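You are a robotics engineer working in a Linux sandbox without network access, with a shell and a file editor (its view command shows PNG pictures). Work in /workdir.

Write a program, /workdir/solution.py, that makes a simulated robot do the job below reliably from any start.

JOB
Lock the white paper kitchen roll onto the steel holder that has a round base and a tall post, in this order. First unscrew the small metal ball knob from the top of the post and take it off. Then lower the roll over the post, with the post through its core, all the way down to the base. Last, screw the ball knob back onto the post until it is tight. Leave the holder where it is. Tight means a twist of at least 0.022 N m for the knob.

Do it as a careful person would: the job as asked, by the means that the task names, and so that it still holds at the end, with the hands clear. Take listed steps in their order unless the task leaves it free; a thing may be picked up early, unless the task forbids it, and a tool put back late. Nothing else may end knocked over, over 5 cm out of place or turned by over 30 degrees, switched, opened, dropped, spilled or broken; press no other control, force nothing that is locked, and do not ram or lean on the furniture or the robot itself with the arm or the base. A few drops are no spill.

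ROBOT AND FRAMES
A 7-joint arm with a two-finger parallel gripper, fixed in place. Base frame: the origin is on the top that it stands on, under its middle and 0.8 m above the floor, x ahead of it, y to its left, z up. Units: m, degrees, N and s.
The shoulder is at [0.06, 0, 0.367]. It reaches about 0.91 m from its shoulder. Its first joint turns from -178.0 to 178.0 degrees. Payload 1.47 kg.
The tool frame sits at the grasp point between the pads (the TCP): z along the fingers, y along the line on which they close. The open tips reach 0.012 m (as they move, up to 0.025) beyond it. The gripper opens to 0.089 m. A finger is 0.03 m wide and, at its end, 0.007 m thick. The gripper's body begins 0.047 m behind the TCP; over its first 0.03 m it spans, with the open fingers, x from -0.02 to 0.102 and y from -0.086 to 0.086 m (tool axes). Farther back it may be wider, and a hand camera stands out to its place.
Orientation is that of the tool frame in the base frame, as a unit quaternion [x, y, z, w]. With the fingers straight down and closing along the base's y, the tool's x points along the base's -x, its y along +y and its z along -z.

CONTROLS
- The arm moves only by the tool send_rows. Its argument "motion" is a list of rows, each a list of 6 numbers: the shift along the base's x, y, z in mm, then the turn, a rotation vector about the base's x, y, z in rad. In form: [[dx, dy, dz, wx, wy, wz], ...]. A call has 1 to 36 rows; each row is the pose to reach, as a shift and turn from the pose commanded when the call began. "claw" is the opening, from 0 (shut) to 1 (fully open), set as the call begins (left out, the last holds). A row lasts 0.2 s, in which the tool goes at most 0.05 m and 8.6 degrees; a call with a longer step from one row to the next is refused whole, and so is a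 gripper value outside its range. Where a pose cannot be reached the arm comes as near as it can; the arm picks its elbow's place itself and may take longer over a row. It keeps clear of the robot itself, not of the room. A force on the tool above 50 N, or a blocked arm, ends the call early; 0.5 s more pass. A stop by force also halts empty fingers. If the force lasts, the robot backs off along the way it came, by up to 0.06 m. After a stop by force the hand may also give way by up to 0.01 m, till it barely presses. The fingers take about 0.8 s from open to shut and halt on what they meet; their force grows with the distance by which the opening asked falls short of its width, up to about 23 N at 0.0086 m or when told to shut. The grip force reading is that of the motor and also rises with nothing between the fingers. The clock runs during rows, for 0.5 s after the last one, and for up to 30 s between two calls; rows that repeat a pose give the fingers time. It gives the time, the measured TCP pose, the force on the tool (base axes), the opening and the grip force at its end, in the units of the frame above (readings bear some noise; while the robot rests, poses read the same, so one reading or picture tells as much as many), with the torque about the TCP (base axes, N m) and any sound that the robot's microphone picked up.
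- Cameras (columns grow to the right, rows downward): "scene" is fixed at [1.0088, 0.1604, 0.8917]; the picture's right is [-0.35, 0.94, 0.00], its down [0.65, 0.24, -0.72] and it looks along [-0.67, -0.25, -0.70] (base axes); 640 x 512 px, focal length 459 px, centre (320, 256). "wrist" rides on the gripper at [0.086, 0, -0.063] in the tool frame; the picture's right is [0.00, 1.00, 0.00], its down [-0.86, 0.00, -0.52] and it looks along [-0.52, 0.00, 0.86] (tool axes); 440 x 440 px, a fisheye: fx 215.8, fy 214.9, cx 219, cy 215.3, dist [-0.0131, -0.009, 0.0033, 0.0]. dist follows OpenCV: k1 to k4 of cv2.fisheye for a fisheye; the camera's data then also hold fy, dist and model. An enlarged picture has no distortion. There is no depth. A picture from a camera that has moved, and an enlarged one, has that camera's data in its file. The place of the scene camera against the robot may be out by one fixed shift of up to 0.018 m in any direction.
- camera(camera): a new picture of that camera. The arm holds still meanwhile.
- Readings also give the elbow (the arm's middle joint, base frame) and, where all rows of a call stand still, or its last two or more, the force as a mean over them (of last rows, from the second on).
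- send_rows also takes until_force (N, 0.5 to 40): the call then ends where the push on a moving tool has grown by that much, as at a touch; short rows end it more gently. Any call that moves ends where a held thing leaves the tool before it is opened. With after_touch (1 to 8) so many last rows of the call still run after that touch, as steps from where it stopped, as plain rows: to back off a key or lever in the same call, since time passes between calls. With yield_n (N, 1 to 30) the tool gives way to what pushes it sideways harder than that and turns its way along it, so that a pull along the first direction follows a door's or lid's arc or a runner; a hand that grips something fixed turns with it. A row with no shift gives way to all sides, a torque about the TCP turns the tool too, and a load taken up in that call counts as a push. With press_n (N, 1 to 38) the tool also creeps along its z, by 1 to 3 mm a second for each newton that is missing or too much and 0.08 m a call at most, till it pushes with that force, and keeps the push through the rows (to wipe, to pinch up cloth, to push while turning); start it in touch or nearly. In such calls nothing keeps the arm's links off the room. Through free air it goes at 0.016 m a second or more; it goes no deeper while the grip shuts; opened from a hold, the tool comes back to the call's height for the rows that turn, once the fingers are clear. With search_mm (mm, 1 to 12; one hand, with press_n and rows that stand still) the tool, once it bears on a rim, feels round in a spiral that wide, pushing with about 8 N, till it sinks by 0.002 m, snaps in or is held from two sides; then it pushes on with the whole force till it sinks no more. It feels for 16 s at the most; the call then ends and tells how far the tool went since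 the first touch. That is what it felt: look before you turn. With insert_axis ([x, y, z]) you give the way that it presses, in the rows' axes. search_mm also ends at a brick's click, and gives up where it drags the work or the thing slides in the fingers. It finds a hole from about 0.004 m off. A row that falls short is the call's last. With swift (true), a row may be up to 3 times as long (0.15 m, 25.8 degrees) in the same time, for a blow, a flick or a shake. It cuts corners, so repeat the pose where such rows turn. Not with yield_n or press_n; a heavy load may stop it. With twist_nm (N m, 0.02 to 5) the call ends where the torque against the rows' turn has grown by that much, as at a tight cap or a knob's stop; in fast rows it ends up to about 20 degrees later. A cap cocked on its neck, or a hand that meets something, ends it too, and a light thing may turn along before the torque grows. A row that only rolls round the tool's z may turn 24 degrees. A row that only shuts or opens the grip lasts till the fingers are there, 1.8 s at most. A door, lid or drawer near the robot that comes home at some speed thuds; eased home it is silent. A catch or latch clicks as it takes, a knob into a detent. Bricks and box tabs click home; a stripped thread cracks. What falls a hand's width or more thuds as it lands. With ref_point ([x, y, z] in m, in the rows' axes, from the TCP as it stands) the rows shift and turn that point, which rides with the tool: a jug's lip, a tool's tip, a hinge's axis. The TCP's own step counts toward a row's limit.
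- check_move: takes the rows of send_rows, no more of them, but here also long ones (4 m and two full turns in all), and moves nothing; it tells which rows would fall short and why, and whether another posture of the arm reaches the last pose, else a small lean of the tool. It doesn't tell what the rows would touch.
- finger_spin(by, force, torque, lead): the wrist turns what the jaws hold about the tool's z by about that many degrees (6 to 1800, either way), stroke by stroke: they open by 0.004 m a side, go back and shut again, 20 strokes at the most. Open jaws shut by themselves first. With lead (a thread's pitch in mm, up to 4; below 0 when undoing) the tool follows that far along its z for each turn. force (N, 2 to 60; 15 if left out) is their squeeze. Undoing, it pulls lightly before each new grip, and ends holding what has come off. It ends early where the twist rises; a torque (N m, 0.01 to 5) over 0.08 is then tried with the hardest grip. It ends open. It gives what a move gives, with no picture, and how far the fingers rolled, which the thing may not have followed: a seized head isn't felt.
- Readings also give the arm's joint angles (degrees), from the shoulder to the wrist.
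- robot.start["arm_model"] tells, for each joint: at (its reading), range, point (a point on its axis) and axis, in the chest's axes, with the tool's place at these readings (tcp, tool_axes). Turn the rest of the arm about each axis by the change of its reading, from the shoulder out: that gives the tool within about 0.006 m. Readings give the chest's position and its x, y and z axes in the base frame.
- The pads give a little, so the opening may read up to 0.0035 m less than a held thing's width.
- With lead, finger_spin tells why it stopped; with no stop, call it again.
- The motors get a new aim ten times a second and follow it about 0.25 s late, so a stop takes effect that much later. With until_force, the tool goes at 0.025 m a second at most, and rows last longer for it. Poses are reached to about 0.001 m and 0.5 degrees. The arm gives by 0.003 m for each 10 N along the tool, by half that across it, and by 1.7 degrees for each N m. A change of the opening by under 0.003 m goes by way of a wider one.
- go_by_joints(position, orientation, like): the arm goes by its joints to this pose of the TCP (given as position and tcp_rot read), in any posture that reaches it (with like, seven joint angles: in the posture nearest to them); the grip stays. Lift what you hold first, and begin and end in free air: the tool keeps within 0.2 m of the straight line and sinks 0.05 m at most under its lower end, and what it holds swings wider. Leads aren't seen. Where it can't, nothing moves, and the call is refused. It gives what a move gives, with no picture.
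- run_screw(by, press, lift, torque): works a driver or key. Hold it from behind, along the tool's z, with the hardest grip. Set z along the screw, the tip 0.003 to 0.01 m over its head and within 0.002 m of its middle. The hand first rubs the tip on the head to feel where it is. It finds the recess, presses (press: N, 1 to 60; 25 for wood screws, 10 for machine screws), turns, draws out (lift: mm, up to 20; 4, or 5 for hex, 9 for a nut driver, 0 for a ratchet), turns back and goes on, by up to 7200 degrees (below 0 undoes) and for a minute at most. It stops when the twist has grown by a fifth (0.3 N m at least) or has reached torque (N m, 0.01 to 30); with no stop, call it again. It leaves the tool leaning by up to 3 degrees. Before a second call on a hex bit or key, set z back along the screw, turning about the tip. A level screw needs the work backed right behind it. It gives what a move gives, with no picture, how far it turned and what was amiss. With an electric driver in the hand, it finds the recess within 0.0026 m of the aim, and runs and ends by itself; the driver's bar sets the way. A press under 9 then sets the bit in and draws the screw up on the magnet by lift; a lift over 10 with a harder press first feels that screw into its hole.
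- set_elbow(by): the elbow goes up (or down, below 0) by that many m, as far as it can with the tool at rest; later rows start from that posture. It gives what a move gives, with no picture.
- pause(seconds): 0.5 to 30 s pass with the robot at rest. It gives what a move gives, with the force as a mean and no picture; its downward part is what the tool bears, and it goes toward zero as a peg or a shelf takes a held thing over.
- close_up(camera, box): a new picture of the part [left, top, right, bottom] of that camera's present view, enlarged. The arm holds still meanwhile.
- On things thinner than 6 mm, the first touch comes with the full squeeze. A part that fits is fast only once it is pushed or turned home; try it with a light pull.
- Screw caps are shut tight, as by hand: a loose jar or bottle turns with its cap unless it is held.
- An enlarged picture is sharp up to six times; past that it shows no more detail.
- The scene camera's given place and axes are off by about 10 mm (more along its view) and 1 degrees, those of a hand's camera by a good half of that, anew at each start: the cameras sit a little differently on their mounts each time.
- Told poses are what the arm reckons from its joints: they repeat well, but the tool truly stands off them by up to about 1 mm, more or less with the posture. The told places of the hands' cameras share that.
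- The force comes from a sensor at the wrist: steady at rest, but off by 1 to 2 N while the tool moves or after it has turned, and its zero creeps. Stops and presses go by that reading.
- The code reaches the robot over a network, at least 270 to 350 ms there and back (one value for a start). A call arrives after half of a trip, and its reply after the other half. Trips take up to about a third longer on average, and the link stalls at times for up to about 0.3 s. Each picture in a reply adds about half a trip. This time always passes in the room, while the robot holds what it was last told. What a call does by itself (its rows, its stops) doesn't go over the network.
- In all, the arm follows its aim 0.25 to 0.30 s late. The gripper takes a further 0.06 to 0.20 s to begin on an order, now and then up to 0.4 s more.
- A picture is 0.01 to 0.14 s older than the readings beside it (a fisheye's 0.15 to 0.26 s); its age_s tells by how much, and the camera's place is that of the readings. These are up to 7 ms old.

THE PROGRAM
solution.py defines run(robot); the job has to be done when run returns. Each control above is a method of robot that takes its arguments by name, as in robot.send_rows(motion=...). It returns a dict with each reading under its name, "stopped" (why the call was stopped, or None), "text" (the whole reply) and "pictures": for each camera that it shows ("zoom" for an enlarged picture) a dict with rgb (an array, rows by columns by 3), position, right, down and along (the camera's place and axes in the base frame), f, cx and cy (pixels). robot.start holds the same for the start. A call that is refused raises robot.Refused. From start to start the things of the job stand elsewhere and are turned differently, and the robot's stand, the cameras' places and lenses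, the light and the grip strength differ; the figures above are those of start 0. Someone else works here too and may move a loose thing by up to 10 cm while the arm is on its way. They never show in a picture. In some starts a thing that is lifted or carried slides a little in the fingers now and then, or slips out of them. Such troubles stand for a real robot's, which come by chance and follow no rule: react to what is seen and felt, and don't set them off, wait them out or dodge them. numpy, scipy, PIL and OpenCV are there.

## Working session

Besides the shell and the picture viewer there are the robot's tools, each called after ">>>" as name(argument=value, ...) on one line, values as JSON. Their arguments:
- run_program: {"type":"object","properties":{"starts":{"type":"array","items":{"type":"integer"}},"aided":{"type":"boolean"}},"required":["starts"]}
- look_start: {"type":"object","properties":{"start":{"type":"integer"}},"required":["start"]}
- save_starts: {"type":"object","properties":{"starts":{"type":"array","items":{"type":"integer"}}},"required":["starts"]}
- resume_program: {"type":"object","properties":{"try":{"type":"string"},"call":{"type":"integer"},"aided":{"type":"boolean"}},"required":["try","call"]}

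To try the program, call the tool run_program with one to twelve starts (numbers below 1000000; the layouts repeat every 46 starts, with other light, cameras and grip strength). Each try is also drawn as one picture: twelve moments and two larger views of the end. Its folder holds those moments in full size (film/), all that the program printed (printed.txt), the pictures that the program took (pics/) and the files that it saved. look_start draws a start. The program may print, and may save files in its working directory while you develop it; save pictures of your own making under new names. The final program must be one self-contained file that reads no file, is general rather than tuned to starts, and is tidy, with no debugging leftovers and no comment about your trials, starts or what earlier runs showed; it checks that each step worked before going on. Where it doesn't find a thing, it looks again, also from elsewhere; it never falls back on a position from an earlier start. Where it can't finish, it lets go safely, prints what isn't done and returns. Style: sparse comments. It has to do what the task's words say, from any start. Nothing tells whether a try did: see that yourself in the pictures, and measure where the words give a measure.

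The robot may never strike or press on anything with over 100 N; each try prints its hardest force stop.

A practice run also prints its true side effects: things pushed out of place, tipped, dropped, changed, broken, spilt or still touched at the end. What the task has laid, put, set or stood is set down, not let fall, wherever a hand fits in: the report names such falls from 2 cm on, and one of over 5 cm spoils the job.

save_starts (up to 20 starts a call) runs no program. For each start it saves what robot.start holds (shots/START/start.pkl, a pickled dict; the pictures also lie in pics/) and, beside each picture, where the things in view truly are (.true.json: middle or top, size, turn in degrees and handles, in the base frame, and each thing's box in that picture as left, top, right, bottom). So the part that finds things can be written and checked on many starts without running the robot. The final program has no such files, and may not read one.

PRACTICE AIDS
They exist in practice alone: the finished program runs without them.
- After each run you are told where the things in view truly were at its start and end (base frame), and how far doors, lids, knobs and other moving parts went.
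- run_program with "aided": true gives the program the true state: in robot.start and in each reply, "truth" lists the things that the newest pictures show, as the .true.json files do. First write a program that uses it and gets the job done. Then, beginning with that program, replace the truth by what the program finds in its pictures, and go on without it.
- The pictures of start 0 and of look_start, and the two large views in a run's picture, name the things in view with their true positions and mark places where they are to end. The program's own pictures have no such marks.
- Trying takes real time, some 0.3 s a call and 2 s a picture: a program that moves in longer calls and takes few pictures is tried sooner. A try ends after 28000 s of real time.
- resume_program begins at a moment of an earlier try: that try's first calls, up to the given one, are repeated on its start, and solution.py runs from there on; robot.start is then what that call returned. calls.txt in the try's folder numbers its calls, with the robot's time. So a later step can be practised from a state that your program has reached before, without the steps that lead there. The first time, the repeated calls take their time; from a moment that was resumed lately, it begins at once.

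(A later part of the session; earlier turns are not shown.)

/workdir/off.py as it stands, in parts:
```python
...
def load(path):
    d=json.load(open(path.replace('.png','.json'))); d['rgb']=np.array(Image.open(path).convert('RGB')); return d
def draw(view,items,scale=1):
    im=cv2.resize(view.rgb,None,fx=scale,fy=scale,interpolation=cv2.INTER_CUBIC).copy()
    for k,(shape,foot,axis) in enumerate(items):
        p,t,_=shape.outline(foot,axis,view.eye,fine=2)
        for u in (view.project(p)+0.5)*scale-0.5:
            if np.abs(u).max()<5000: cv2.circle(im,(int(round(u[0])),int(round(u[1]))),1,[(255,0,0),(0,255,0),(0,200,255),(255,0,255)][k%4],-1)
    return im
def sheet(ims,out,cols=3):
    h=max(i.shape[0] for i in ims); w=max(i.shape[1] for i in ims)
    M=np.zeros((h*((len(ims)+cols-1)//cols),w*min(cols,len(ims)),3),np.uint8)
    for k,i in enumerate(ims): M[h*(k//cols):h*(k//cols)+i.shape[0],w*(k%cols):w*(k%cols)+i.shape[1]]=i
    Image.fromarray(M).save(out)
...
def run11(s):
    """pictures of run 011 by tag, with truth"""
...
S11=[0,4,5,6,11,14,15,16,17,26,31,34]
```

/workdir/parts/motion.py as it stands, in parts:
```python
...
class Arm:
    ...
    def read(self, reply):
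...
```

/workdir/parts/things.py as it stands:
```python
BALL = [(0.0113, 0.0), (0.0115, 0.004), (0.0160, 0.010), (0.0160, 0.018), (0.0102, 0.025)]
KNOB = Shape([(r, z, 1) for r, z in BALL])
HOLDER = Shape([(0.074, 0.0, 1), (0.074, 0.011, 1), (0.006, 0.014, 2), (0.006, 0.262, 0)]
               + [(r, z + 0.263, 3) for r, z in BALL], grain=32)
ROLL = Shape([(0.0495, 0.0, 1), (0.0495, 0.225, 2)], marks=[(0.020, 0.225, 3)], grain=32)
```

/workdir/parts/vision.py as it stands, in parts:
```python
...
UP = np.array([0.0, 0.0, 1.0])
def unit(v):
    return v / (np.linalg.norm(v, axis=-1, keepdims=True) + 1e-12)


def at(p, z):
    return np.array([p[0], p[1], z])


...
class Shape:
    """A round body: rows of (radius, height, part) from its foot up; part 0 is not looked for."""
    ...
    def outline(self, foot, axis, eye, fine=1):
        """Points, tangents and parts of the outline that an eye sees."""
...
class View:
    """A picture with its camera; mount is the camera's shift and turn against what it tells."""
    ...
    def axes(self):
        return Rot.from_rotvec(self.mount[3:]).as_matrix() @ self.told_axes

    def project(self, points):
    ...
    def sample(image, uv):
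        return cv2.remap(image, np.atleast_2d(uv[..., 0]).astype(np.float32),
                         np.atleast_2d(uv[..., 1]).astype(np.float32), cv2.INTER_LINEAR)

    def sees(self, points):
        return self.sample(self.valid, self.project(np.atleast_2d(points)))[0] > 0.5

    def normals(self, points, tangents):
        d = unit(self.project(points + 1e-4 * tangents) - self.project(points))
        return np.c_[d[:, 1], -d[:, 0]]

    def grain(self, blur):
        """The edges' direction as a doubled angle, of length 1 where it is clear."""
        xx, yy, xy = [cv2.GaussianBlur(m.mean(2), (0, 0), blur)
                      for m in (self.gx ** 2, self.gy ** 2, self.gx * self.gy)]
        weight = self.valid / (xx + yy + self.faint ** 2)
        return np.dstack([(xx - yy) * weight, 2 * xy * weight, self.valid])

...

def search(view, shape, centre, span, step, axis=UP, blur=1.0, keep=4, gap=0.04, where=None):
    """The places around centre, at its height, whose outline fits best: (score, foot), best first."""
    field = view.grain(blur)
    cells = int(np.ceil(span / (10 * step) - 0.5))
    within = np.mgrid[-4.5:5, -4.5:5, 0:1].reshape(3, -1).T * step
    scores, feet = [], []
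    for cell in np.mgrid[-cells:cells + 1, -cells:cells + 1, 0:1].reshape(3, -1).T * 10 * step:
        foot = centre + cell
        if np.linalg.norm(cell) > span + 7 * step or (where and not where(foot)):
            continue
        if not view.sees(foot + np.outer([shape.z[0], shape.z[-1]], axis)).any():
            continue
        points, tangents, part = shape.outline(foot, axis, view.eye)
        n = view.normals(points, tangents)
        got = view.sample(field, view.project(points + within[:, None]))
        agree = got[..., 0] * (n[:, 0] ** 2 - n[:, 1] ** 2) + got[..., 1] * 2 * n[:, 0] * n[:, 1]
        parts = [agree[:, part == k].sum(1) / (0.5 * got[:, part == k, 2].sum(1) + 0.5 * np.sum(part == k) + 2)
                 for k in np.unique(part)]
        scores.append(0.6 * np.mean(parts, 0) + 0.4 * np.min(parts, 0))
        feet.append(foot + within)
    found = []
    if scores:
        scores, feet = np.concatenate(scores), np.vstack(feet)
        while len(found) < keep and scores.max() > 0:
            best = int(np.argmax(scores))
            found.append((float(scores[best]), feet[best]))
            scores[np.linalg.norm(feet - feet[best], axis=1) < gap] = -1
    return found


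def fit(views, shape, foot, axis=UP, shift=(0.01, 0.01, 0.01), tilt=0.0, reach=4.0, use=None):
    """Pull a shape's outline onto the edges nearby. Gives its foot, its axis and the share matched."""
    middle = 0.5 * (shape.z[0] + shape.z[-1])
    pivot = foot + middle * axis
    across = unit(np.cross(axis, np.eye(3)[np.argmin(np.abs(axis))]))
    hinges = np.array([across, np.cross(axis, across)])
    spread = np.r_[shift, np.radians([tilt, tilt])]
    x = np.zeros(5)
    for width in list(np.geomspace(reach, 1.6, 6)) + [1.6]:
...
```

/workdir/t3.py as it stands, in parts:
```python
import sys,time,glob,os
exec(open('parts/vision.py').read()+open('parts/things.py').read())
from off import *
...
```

View /workdir/pics/a.png

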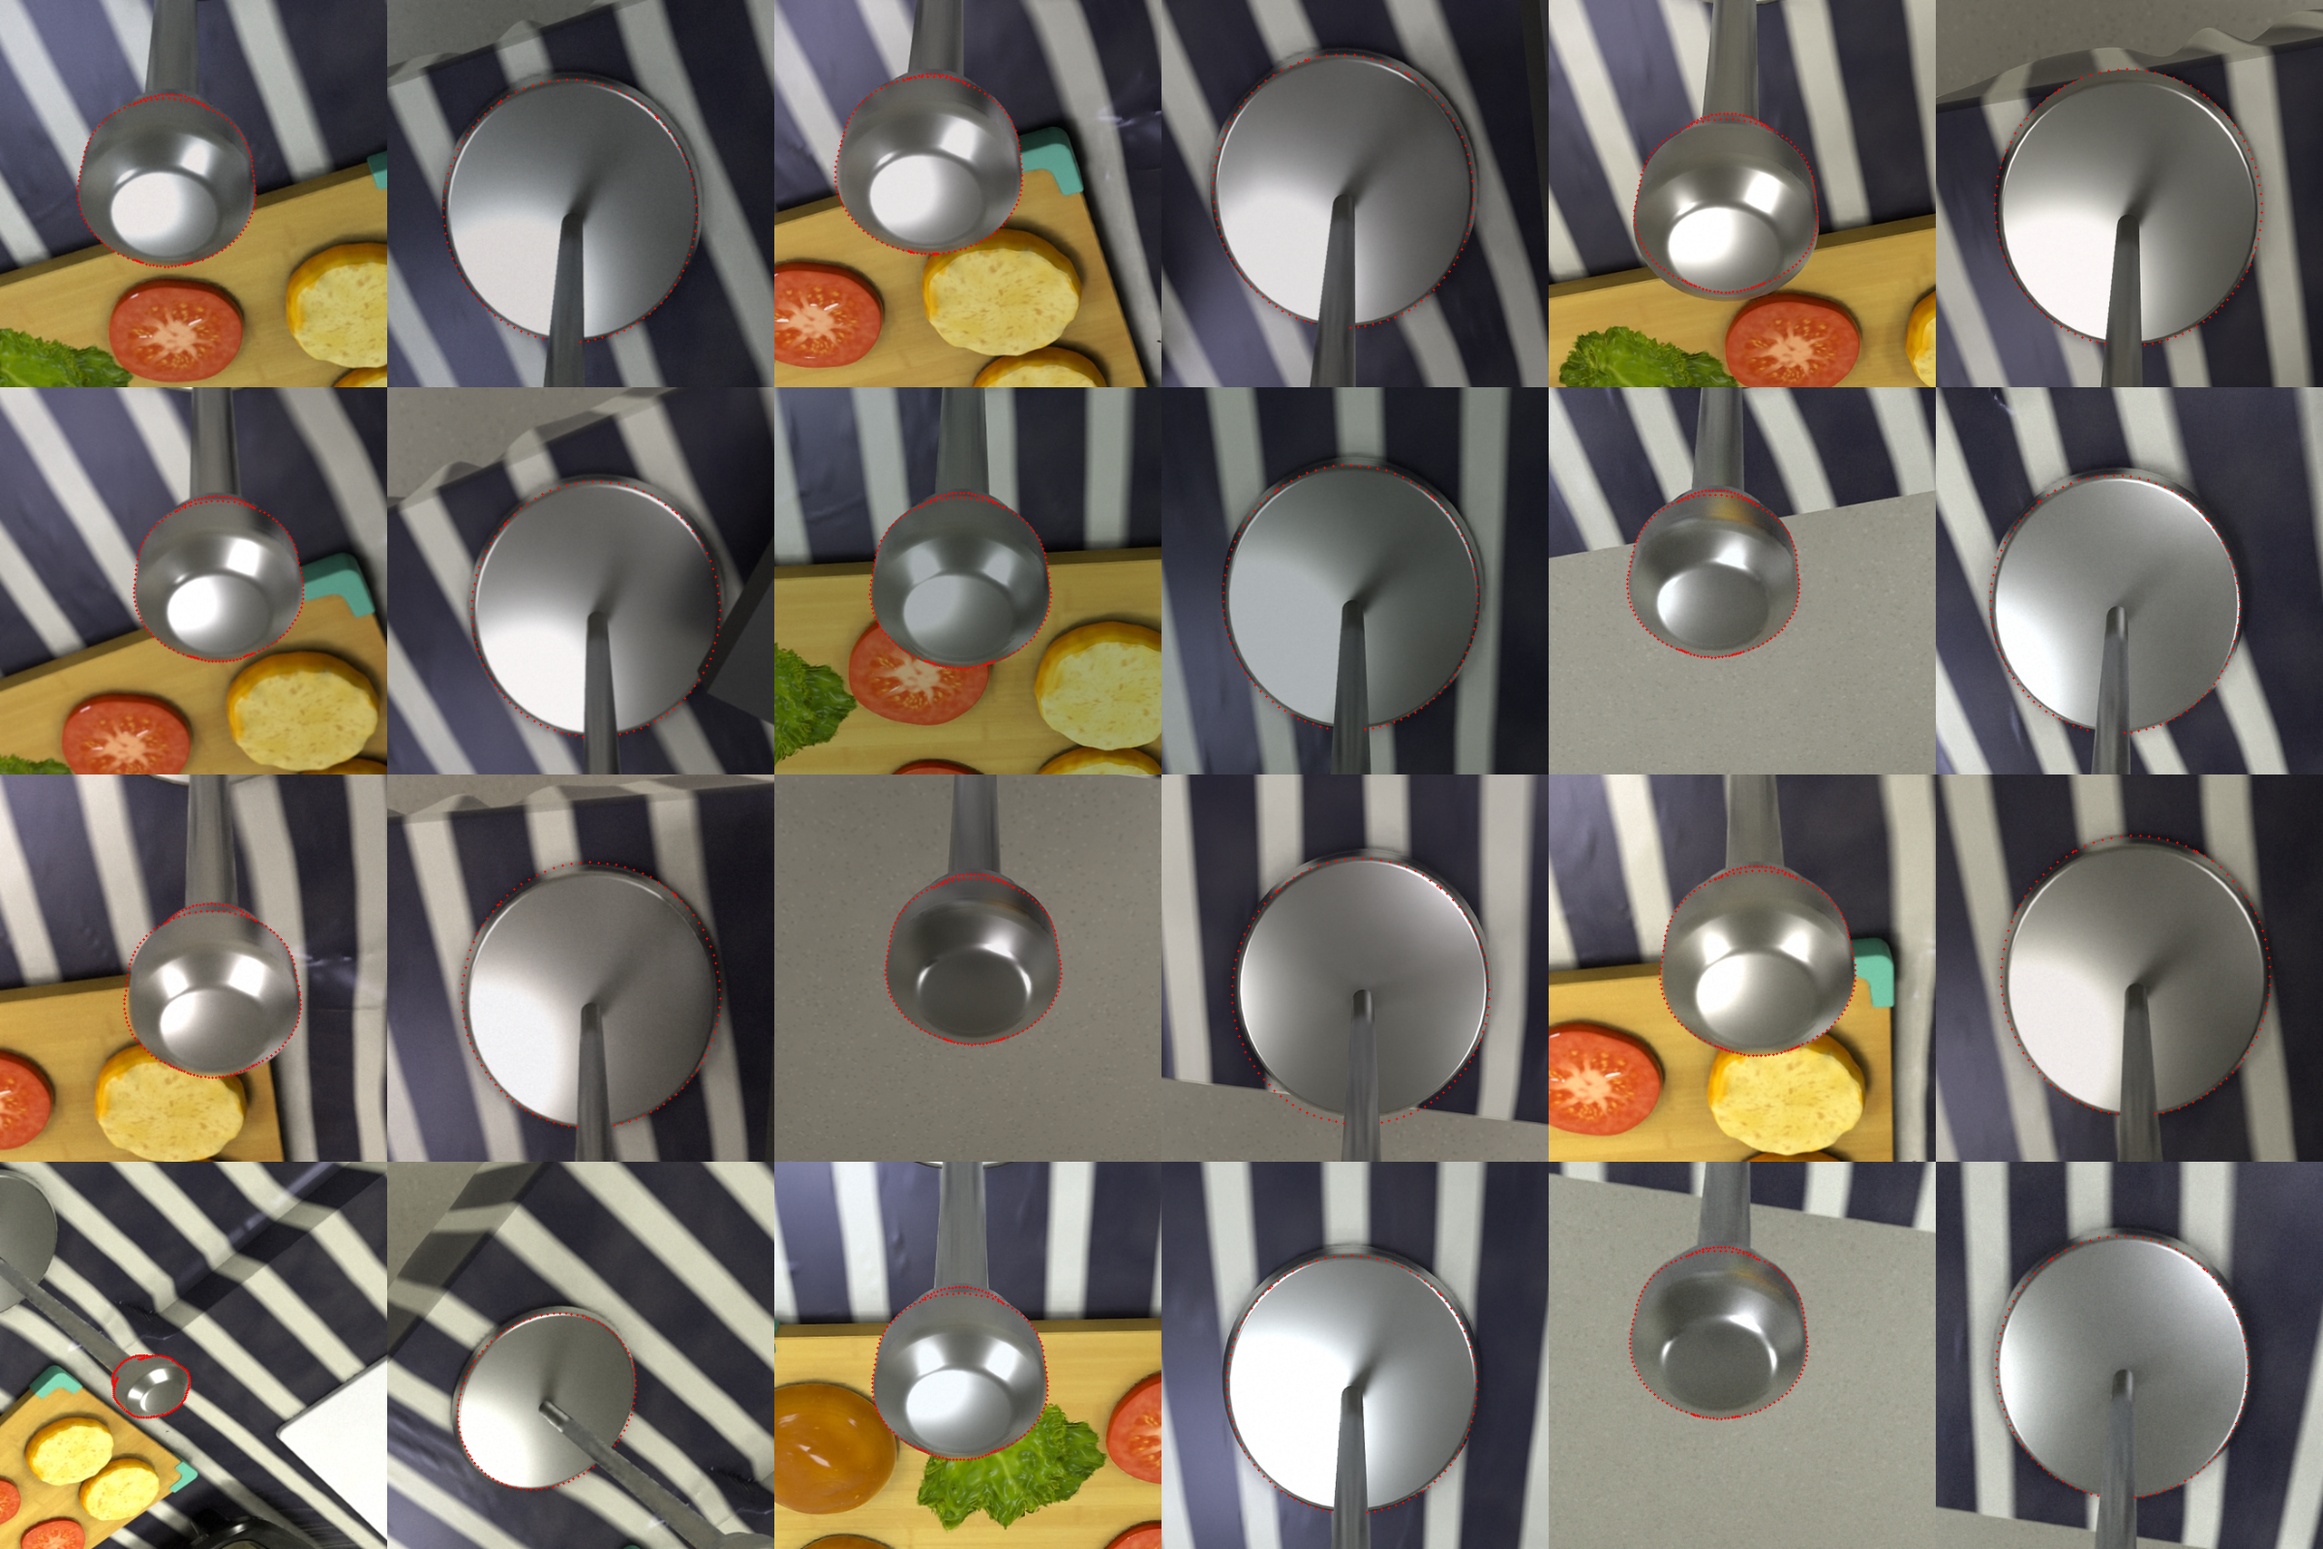

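```bash
cd /workdir; python3 - <<'E'
s=open('parts/vision.py').read()
a=s.index('def search('); b=s.index('def fit(')
new='''def rate(view, field, shape, foot, axis, offsets):
    """How well the outline lies along the picture's edges at each offset: 0 by chance, 1 at best."""
    points, tangents, part = shape.outline(foot, axis, view.eye)
    n = view.normals(points, tangents)
    got = view.sample(field, view.project(points + offsets[:, None]))
    agree = got[..., 0] * (n[:, 0] ** 2 - n[:, 1] ** 2) + got[..., 1] * 2 * n[:, 0] * n[:, 1]
    parts = [agree[:, part == k].sum(1) / (0.5 * got[:, part == k, 2].sum(1) + 0.5 * np.sum(part == k) + 2)
             for k in np.unique(part)]
    return 0.6 * np.mean(parts, 0) + 0.4 * np.min(parts, 0) if parts else np.zeros(len(offsets))


def search(view, shape, centre, span, step, axis=UP, blur=1.0, keep=4, gap=0.04, where=None):
    """The places around centre, at its height, whose outline fits best: (score, foot), best first."""
    field = view.grain(blur)
    cells = int(np.ceil(span / (10 * step) - 0.5))
    within = np.mgrid[-4.5:5, -4.5:5, 0:1].reshape(3, -1).T * step
    scores, feet = [], []
    for cell in np.mgrid[-cells:cells + 1, -cells:cells + 1, 0:1].reshape(3, -1).T * 10 * step:
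        foot = centre + cell
        if np.linalg.norm(cell) > span + 7 * step or (where and not where(foot)):
            continue
        if view.sees(foot + np.outer([shape.z[0], shape.z[-1]], axis)).any():
            scores.append(rate(view, field, shape, foot, axis, within))
            feet.append(foot + within)
    found = []
    if scores:
        scores, feet = np.concatenate(scores), np.vstack(feet)
        while len(found) < keep and scores.max() > 0:
            best = int(np.argmax(scores))
            found.append((float(scores[best]), feet[best]))
            scores[np.linalg.norm(feet - feet[best], axis=1) < gap] = -1
    return found


def snap(view, shape, foot, axis, span, depth):
    """The best place within span across the line of sight and depth along it: (score, foot)."""
    sight = foot + 0.5 * (shape.z[0] + shape.z[-1]) * axis - view.eye
    far = np.linalg.norm(sight)
    side = unit(np.cross(view.axes[1], sight))
    frame = np.array([side, np.cross(unit(sight), side), unit(sight)])
    pixel = far / view.pic["f"]
    for step in (max(span / 9, pixel), pixel):
        deep = min(step * far / shape.r.max(), depth / 2) + 1e-9
        n, m = int(np.ceil(span / step)), int(round(depth / deep))
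        offsets = np.mgrid[-n:n + 1, -n:n + 1, -m:m + 1].reshape(3, -1).T * [step, step, deep] @ frame
        scores = rate(view, view.grain(0.6 * step / pixel + 0.3), shape, foot, axis, offsets)
        foot, span, depth = foot + offsets[np.argmax(scores)], 1.5 * step, min(depth, 1.5 * deep)
    return float(scores.max()), foot


'''
open('parts/vision.py','w').write(s[:a]+new+s[b:])
E
cat > t4.py <<'E'
import sys,time,glob,os
exec(open('parts/vision.py').read()+open('parts/things.py').read())
from off import *
from scipy.spatial import cKDTree
keep=pickle.load(open('keep.pkl','rb'))
def knob(p,marks=True): return Shape([(p[0],0,1),(p[0],0.003,1),(0.016,p[1],1),(0.016,p[2],1),(p[3],0.025,1)],marks=[(p[3],p[4],1)] if marks else [])
p=np.array([0.0113,0.010,0.018,0.0098,0.0245])
V=[];F=[]
for s in keep:
    if s==26: continue
    for g,k,b,H in keep[s]:
        v=View(load(g[1]),np.zeros(6)); t=time.time()
        sc,f=snap(v,knob(p,False),k,UP,0.004,0.010)
        f2,_,sh=fit([v],knob(p,False),f,reach=3); print(s,f'{time.time()-t:.2f}s',round(sc,2),np.round((f-at(H,.263))*1000,1),np.round((f2-at(H,.263))*1000,1),round(sh,2))
        V.append(v);F.append(f2)
# mean edge-offset profile as a function of the angle round the outline
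import matplotlib; matplotlib.use('Agg'); import matplotlib.pyplot as plt
acc=0
for v,f in zip(V,F):
    c=f+[0,0,0.014]; s=unit(c-v.eye); e1=unit(np.cross(s,UP)); e2=np.cross(s,e1)
    g=np.mgrid[-200:201,-200:201].transpose(1,2,0)*0.0001
    uv=v.project(c+g[...,1:]*e1+g[...,:1]*e2)
    m=np.sqrt((v.sample(v.gx,uv)**2+v.sample(v.gy,uv)**2).mean(2)); acc=acc+m/(m+0.15)
plt.figure(figsize=(11,11)); plt.imshow(acc,cmap='gray',extent=[-20,20,20,-20])
P,_,_=knob(p).outline(f,UP,v.eye,fine=2); d=P-v.eye; Q=v.eye+d*((c-v.eye)@s/(d@s))[:,None]-c
plt.plot(Q@e1*1000,Q@e2*1000,'r.',ms=3); plt.tight_layout(); plt.savefig('pics/a.png')
E
python3 t4.py
```

```text
0 0.05s 0.56 [ 4.6 -3.6 -1.4] [ 5.  -2.6 -2.4] 0.56
0 0.05s 0.63 [ 3.7  4.2 -0.9] [ 2.7  4.5 -2.4] 0.46
0 0.04s 0.73 [-4.8  3.2 -1.2] [-5.1  2.2 -2.4] 0.61
4 0.05s 0.66 [  4.6 -10.1   2.5] [ 4.7 -9.8  2.5] 0.64
4 0.05s 0.7 [11.2  4.3  3.9] [10.2  4.6  2.3] 0.59
4 0.05s 0.8 [-4.6 10.6  2.3] [-4.7 10.4  1.7] 0.62
5 0.05s 0.72 [ 3.3 -1.9  7. ] [ 3.4 -2.3  7.6] 0.61
5 0.05s 0.69 [2.2 2.7 7.6] [1.7 2.6 7.3] 0.51
5 0.05s 0.78 [-2.8  1.1  7.2] [-2.9  0.6  6.7] 0.59
6 0.04s 0.68 [ 1.4  5.1 -5.3] [ 1.1  4.6 -4.4] 0.5
6 0.04s 0.71 [-5.7  0.4 -4.3] [-5.1  0.2 -3.5] 0.52
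6 0.04s 0.81 [-1.7 -6.6 -5.2] [-1.5 -6.9 -4.8] 0.55
11 0.04s 0.65 [ 1.5 -0.9  0.6] [ 1.7 -0.6  0.7] 0.49
11 0.05s 0.64 [1.5 1.1 1.9] [1.4 0.9 2.1] 0.47
11 0.04s 0.76 [-1.5  0.3  1.5] [-1.2  0.8  2.3] 0.58
14 0.05s 0.74 [ 0.3 -6.1 -4.5] [ 0.7 -6.2 -4.6] 0.5
14 0.04s 0.62 [ 7.1 -0.  -5. ] [ 7.2  0.3 -5.8] 0.53
14 0.04s 0.67 [ 1.3  6.4 -4.5] [ 0.3  6.9 -6.2] 0.56
15 0.05s 0.67 [-3.3  5.3  0. ] [-3.4  5.1  0.8] 0.45
15 0.05s 0.61 [-5.8 -2.9 -0. ] [-6.  -3.2  0.1] 0.52
15 0.05s 0.73 [ 3.2 -5.9 -0.1] [ 2.9 -6.1 -0.3] 0.52
16 0.05s 0.78 [-0.4  0.3 -3. ] [ 0.7  0.4 -4.6] 0.54
16 0.05s 0.74 [ 0.4 -0.6 -2.3] [ 0.3  0.5 -3.2] 0.53
16 0.05s 0.75 [ 1.5  0.3 -2.4] [ 1.   0.3 -3. ] 0.54
17 0.05s 0.64 [-2.1 -8.1  9.1] [-2.2 -7.8  9.2] 0.41
17 0.05s 0.63 [ 7.6 -2.3  8.8] [ 7.4 -2.3  8.2] 0.42
17 0.05s 0.75 [2.2 7.5 9.3] [2.2 6.8 8.7] 0.52
31 0.05s 0.7 [ 1.8  4.9 -0.4] [ 1.7  5.4 -0.5] 0.54
31 0.05s 0.64 [-5.2  1.3 -0.8] [-4.8  1.3 -0.1] 0.56
31 0.04s 0.74 [-1.2 -5.3 -0.5] [-1.4 -4.5  0.7] 0.59
34 0.05s 0.69 [ 2.9  5.3 -2.7] [ 1.8  5.2 -4. ] 0.6
34 0.05s 0.55 [-5.4  3.  -3.6] [-5.5  3.  -3.9] 0.54
34 0.04s 0.63 [-3.2 -4.8 -3. ] [-3.  -5.  -3.3] 0.57Traceback (most recent call last):
  File "/workdir/t4.py", line 17, in <module>
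    import matplotlib; matplotlib.use('Agg'); import matplotlib.pyplot as plt
    ^^^^^^^^^^^^^^^^^
ModuleNotFoundError: No module named 'matplotlib'
```

View /workdir/pics/a.png

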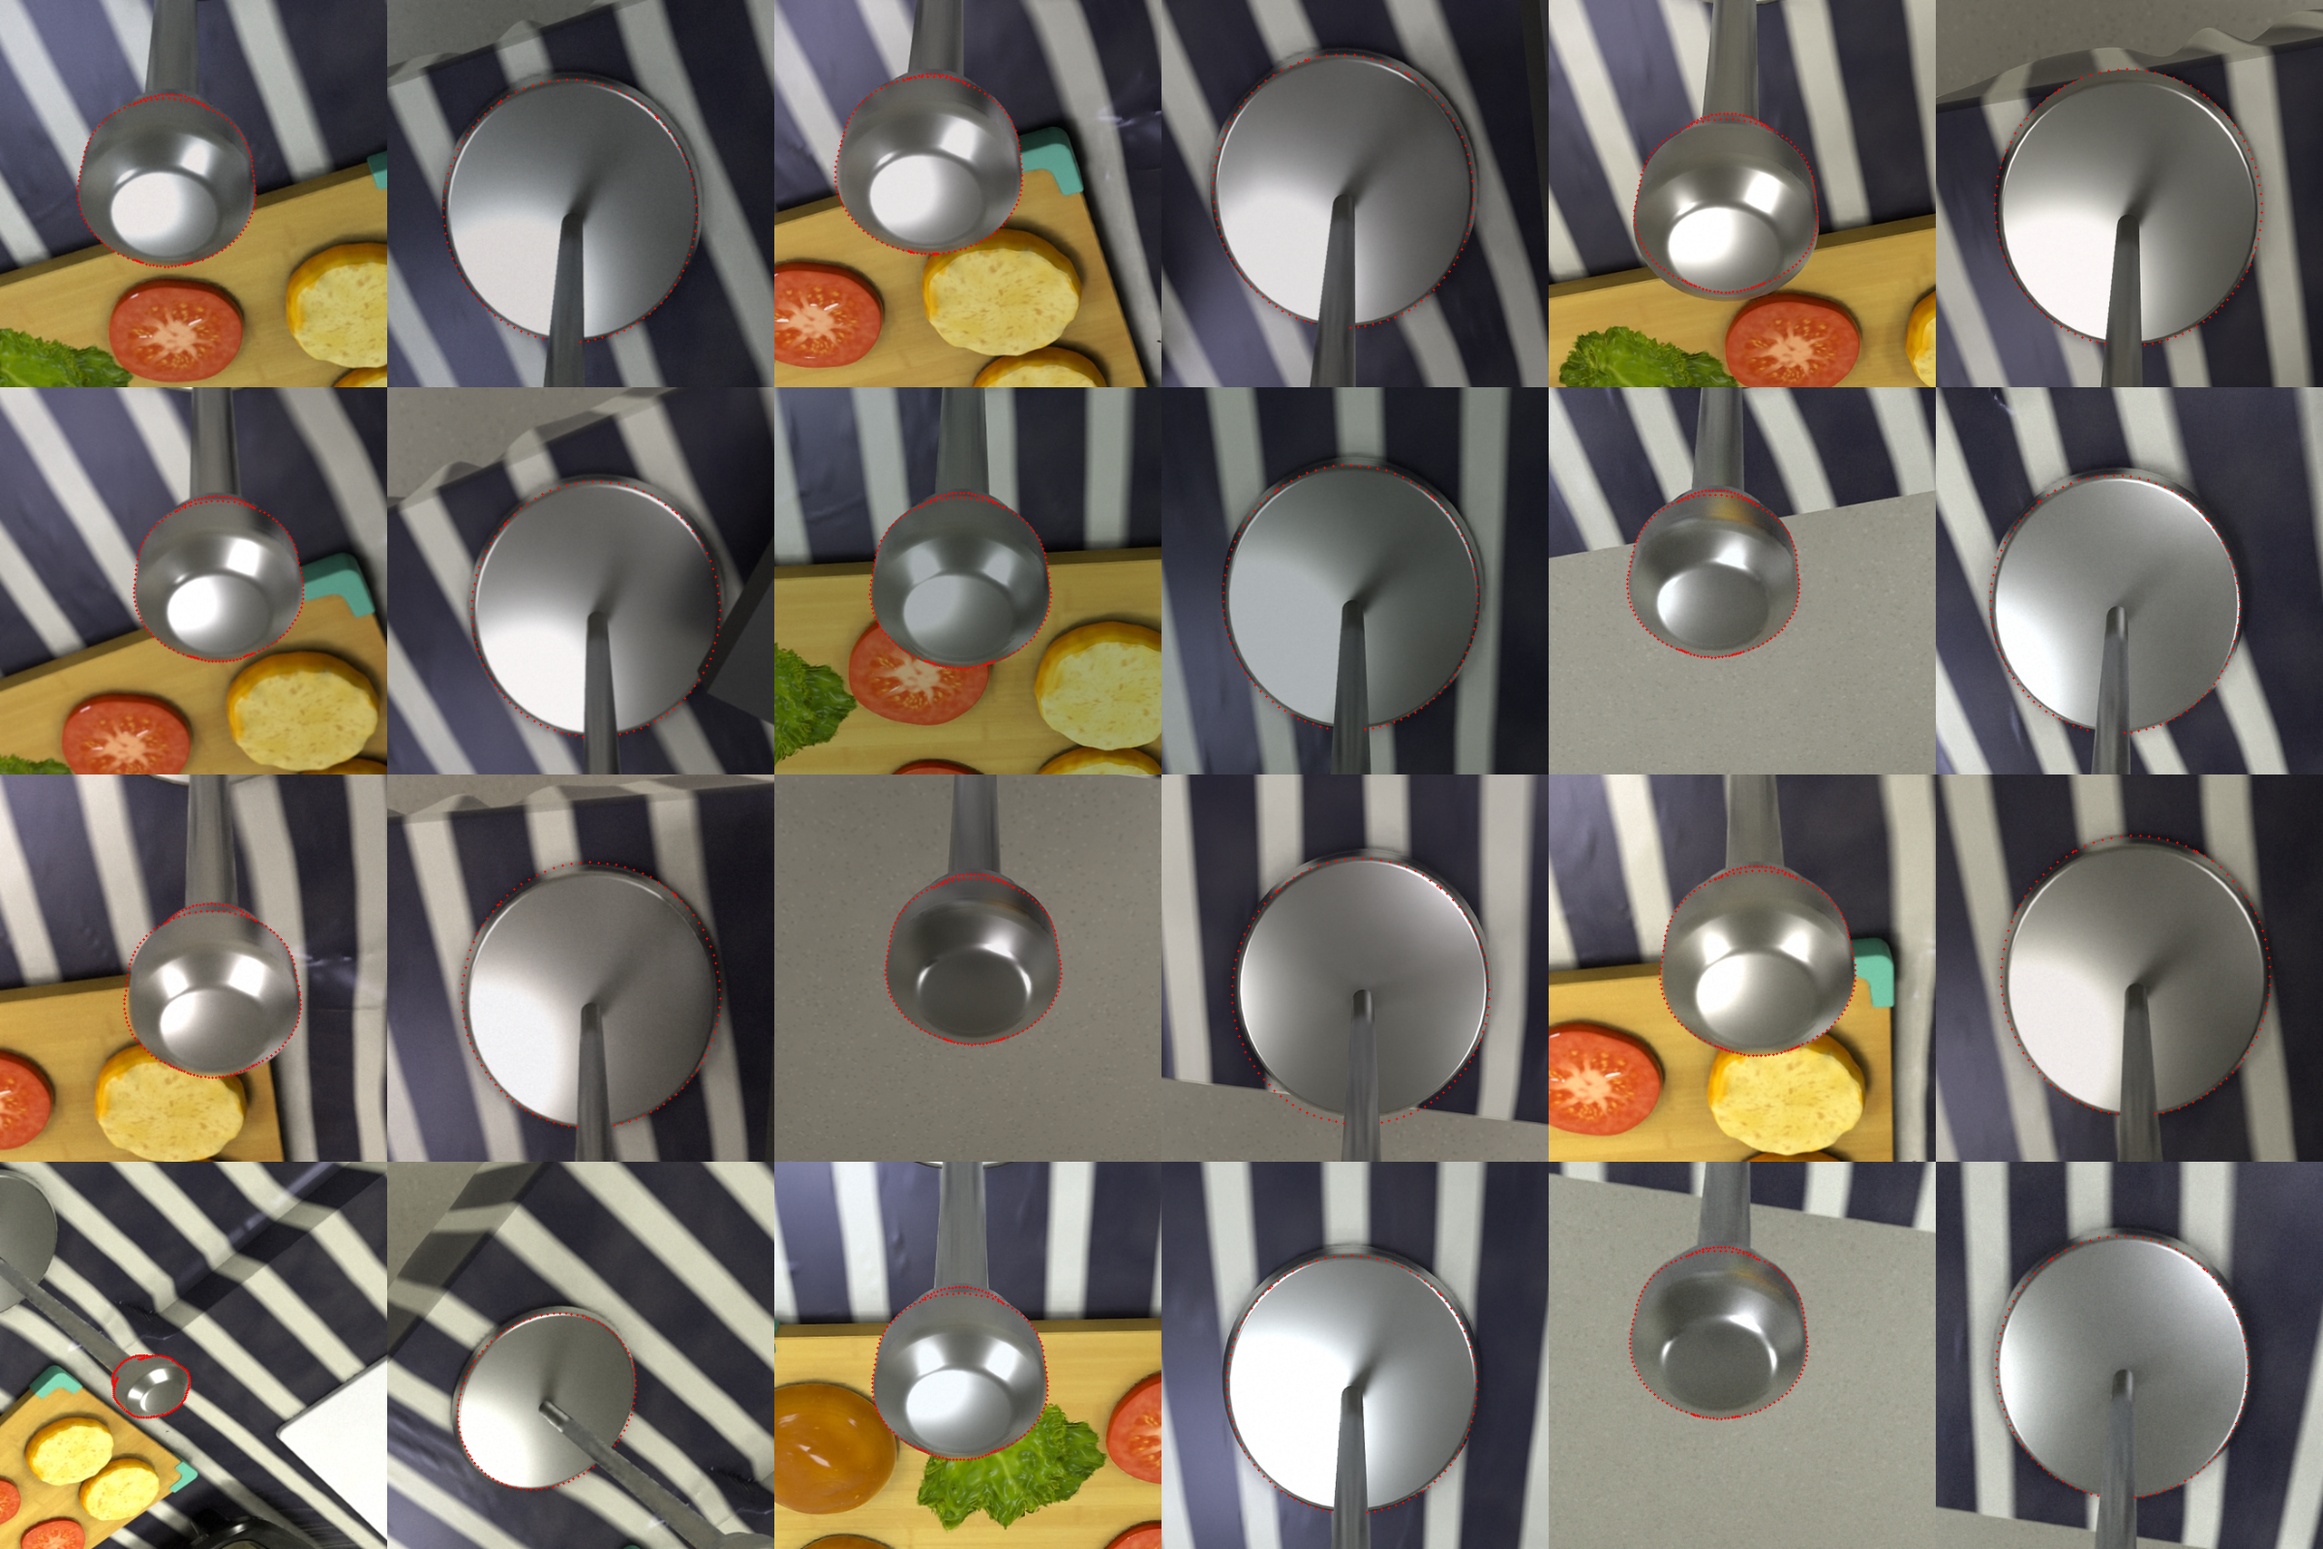

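```bash
cd /workdir; python3 - <<'E'
s=open('t4.py').read()
s=s.replace("import matplotlib; matplotlib.use('Agg'); import matplotlib.pyplot as plt\n","")
s=s[:s.index('plt.figure')]+'''im=cv2.resize((acc/acc.max()*255).astype(np.uint8),None,fx=2,fy=2); im=np.dstack([im]*3).copy()
P,_,_=knob(p).outline(f,UP,v.eye,fine=2); d=P-v.eye; Q=v.eye+d*((c-v.eye)@s/(d@s))[:,None]-c
for a,b in zip(Q@e1,Q@e2): cv2.circle(im,(int(401+a*20000),int(401+b*20000)),2,(255,0,0),-1)
Image.fromarray(im).save('pics/a.png')
'''
s=s.replace("; print(s,f'{time","; 0 and print(s,f'{time")
open('t4.py','w').write(s)
E
python3 t4.py
```

```text
(no output)
```

View /workdir/pics/a.png

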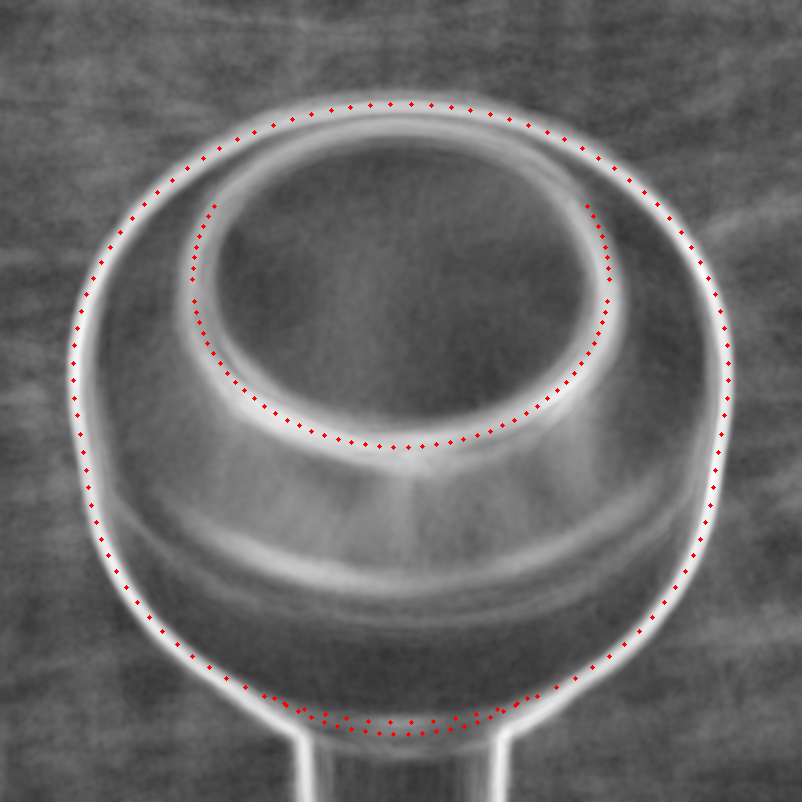

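```bash
cd /workdir; cat > t5.py <<'E'
import sys,time,glob,os
exec(open('parts/vision.py').read()+open('parts/things.py').read())
from off import *
keep=pickle.load(open('keep.pkl','rb'))
BASE=Shape([(0.074,0,0),(0.074,0.008,0),(0.0705,0.012,0),(0.006,0.014,0),(0.006,0.262,0)],marks=[(0.0705,0.0121,1)])
def avg(V,F,S,zc,half,n=300):
    acc=0
    for v,f in zip(V,F):
        c=f+[0,0,zc]; s=unit(c-v.eye); e1=unit(np.cross(s,UP)); e2=np.cross(s,e1)
        g=np.mgrid[-n:n+1,-n:n+1].transpose(1,2,0)*half/n
        uv=v.project(c+g[...,1:]*e1+g[...,:1]*e2)
        m=np.sqrt((v.sample(v.gx,uv)**2+v.sample(v.gy,uv)**2).mean(2)); acc=acc+m/(m+0.3)
    im=cv2.resize((acc/acc.max()*255).astype(np.uint8),None,fx=1.5,fy=1.5); im=np.dstack([im]*3).copy()
    P,_,_=S.outline(f,UP,v.eye,fine=1); d=P-v.eye; Q=v.eye+d*((c-v.eye)@s/(d@s))[:,None]-c
    for a,b in zip(Q@e1,Q@e2): cv2.circle(im,(int(1.5*(n+.5+a*n/half)),int(1.5*(n+.5+b*n/half))),2,(255,0,0),-1)
    return im
V=[];F=[]
for s in keep:
    if s==26: continue
    out=[]
    for g,k,b,H in keep[s]:
        v=View(load(g[2]),np.zeros(6))
        sc,f=snap(v,BASE,at(b,0),UP,0.008,0.025)
        f2,_,sh=fit([v],BASE,f,reach=2.5,shift=(.02,.02,.02)); out.append(f'{sc:.2f} {np.round((f2-H)*1000,1)} {sh:.2f}')
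        V.append(v);F.append(f2)
    print(s,*out)
a=avg(V,F,Shape([(0.074,0,1),(0.074,0.008,1),(0.0705,0.012,0),(0.006,0.014,0),(0.006,0.262,0)],marks=[(0.0705,0.0121,1)]),0.01,0.085)
V=[];F=[]
for s in S11:
    for tag,p,tr,g in run11(s):
        if tag=='roll hover':
            C=at(tr['roll'][0],0); w=View(load(g[0]),np.zeros(6)); v=View(load(g[1]),np.zeros(6))
            sc,f=snap(w,ROLL,C,UP,0.02,0.015); f,ax,sh=fit([w],ROLL,f,tilt=1)
            f2,ax,sh2=fit([v],ROLL,f,ax,tilt=1,reach=5); print(s,round(sc,2),np.round((f2+.225*ax-C-.225*UP)*1000,1),np.round(ax,3),round(sh,2),round(sh2,2))
            if s in (0,): V.append(v);F.append(f2); b=cv2.resize(draw(v,[(ROLL,f2,ax)]),(900,900))
sheet([a,b],'pics/a.png')
E
python3 t5.py
```

```text
0 0.89 [  7.1   0.1 -13. ] 0.88 0.90 [ -0.5   6.1 -12.9] 0.78 0.90 [ -5.9  -1.2 -11.7] 0.80
4 0.90 [  5.7 -12.3  -3.8] 0.80 0.89 [10.9  6.4 -2.9] 0.73 0.87 [-6.7 11.2 -5.5] 0.86
5 0.92 [ 3.   0.6 -4.7] 0.88 0.92 [-0.6  2.  -3.5] 0.88 0.93 [-2.2 -1.7 -0.9] 0.86
6 0.86 [  4.    8.6 -16.1] 0.71 0.89 [ -8.9   3.6 -12.7] 0.68 0.79 [ -5.1  -9.9 -11.3] 0.64
11 0.91 [ 1.5 -0.7 -5.9] 0.85 0.91 [-0.4  0.6 -9.5] 0.83 0.93 [-0.7 -2.4 -7.2] 0.91
14 0.91 [  4.4  -8.9 -14.8] 0.87 0.89 [ 11.8   2.5 -14.3] 0.88 0.88 [ -0.5   9.3 -12.2] 0.75
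15 0.84 [ -3.8  11.2 -12.7] 0.77 0.82 [-11.2  -2.9  -7.9] 0.58 0.83 [  3.7 -12.3 -11.4] 0.79
16 0.92 [  2.6   3.4 -14.2] 0.80 0.90 [ -1.8   2.4 -14.5] 0.86 0.88 [ -2.5  -1.3 -13.7] 0.78
17 0.89 [-0.8 -3.  -0.6] 0.83 0.88 [ 2.4 -1.4 -1.1] 0.78 0.90 [ 0.5  1.6 -1.1] 0.76
31 0.94 [  3.2   7.7 -15.3] 0.82 0.93 [ -6.1   2.1 -12. ] 0.84 0.93 [-2.  -7.3 -8.7] 0.85
34 0.89 [ -1.3   4.2 -11.2] 0.93 0.90 [ -5.5  -0.  -12.9] 0.73 0.83 [-1.3 -3.7 -8.9] 0.72
0 0.71 [-5.1  0.6 -3.8] [ 0.003 -0.004  1.   ] 0.87 0.79
4 0.72 [-7.3  7.8  0.6] [ 0.012 -0.016  1.   ] 0.87 0.83
5 0.71 [-3.7 -0.6  4.3] [ 0.    -0.007  1.   ] 0.86 0.82
6 0.72 [-1.7 -8.4 -8.6] [-0.006  0.003  1.   ] 0.8 0.71
11 0.76 [-0.7 -1.  -0.8] [ 0.006 -0.007  1.   ] 0.88 0.82
14 0.79 [ 1.6 -6.3 -7.7] [0.01  0.011 1.   ] 0.91 0.86
15 0.71 [ 4.2 -8.4 -1.7] [-0.001  0.004  1.   ] 0.88 0.84
16 0.75 [ 0.3  0.3 -4.9] [ 0.004 -0.005  1.   ] 0.88 0.87
17 0.74 [-0.4  7.1  7. ] [0.011 0.005 1.   ] 0.76 0.77
26 0.86 [ 3.  -6.  12.4] [0.01  0.007 1.   ] 0.98 0.89
31 0.76 [-1.  -6.3 -2.6] [ 0.004 -0.007  1.   ] 0.91 0.88
34 0.7 [ 1.9  4.7 -5.1] [-0.006 -0.006  1.   ] 0.78 0.76
```

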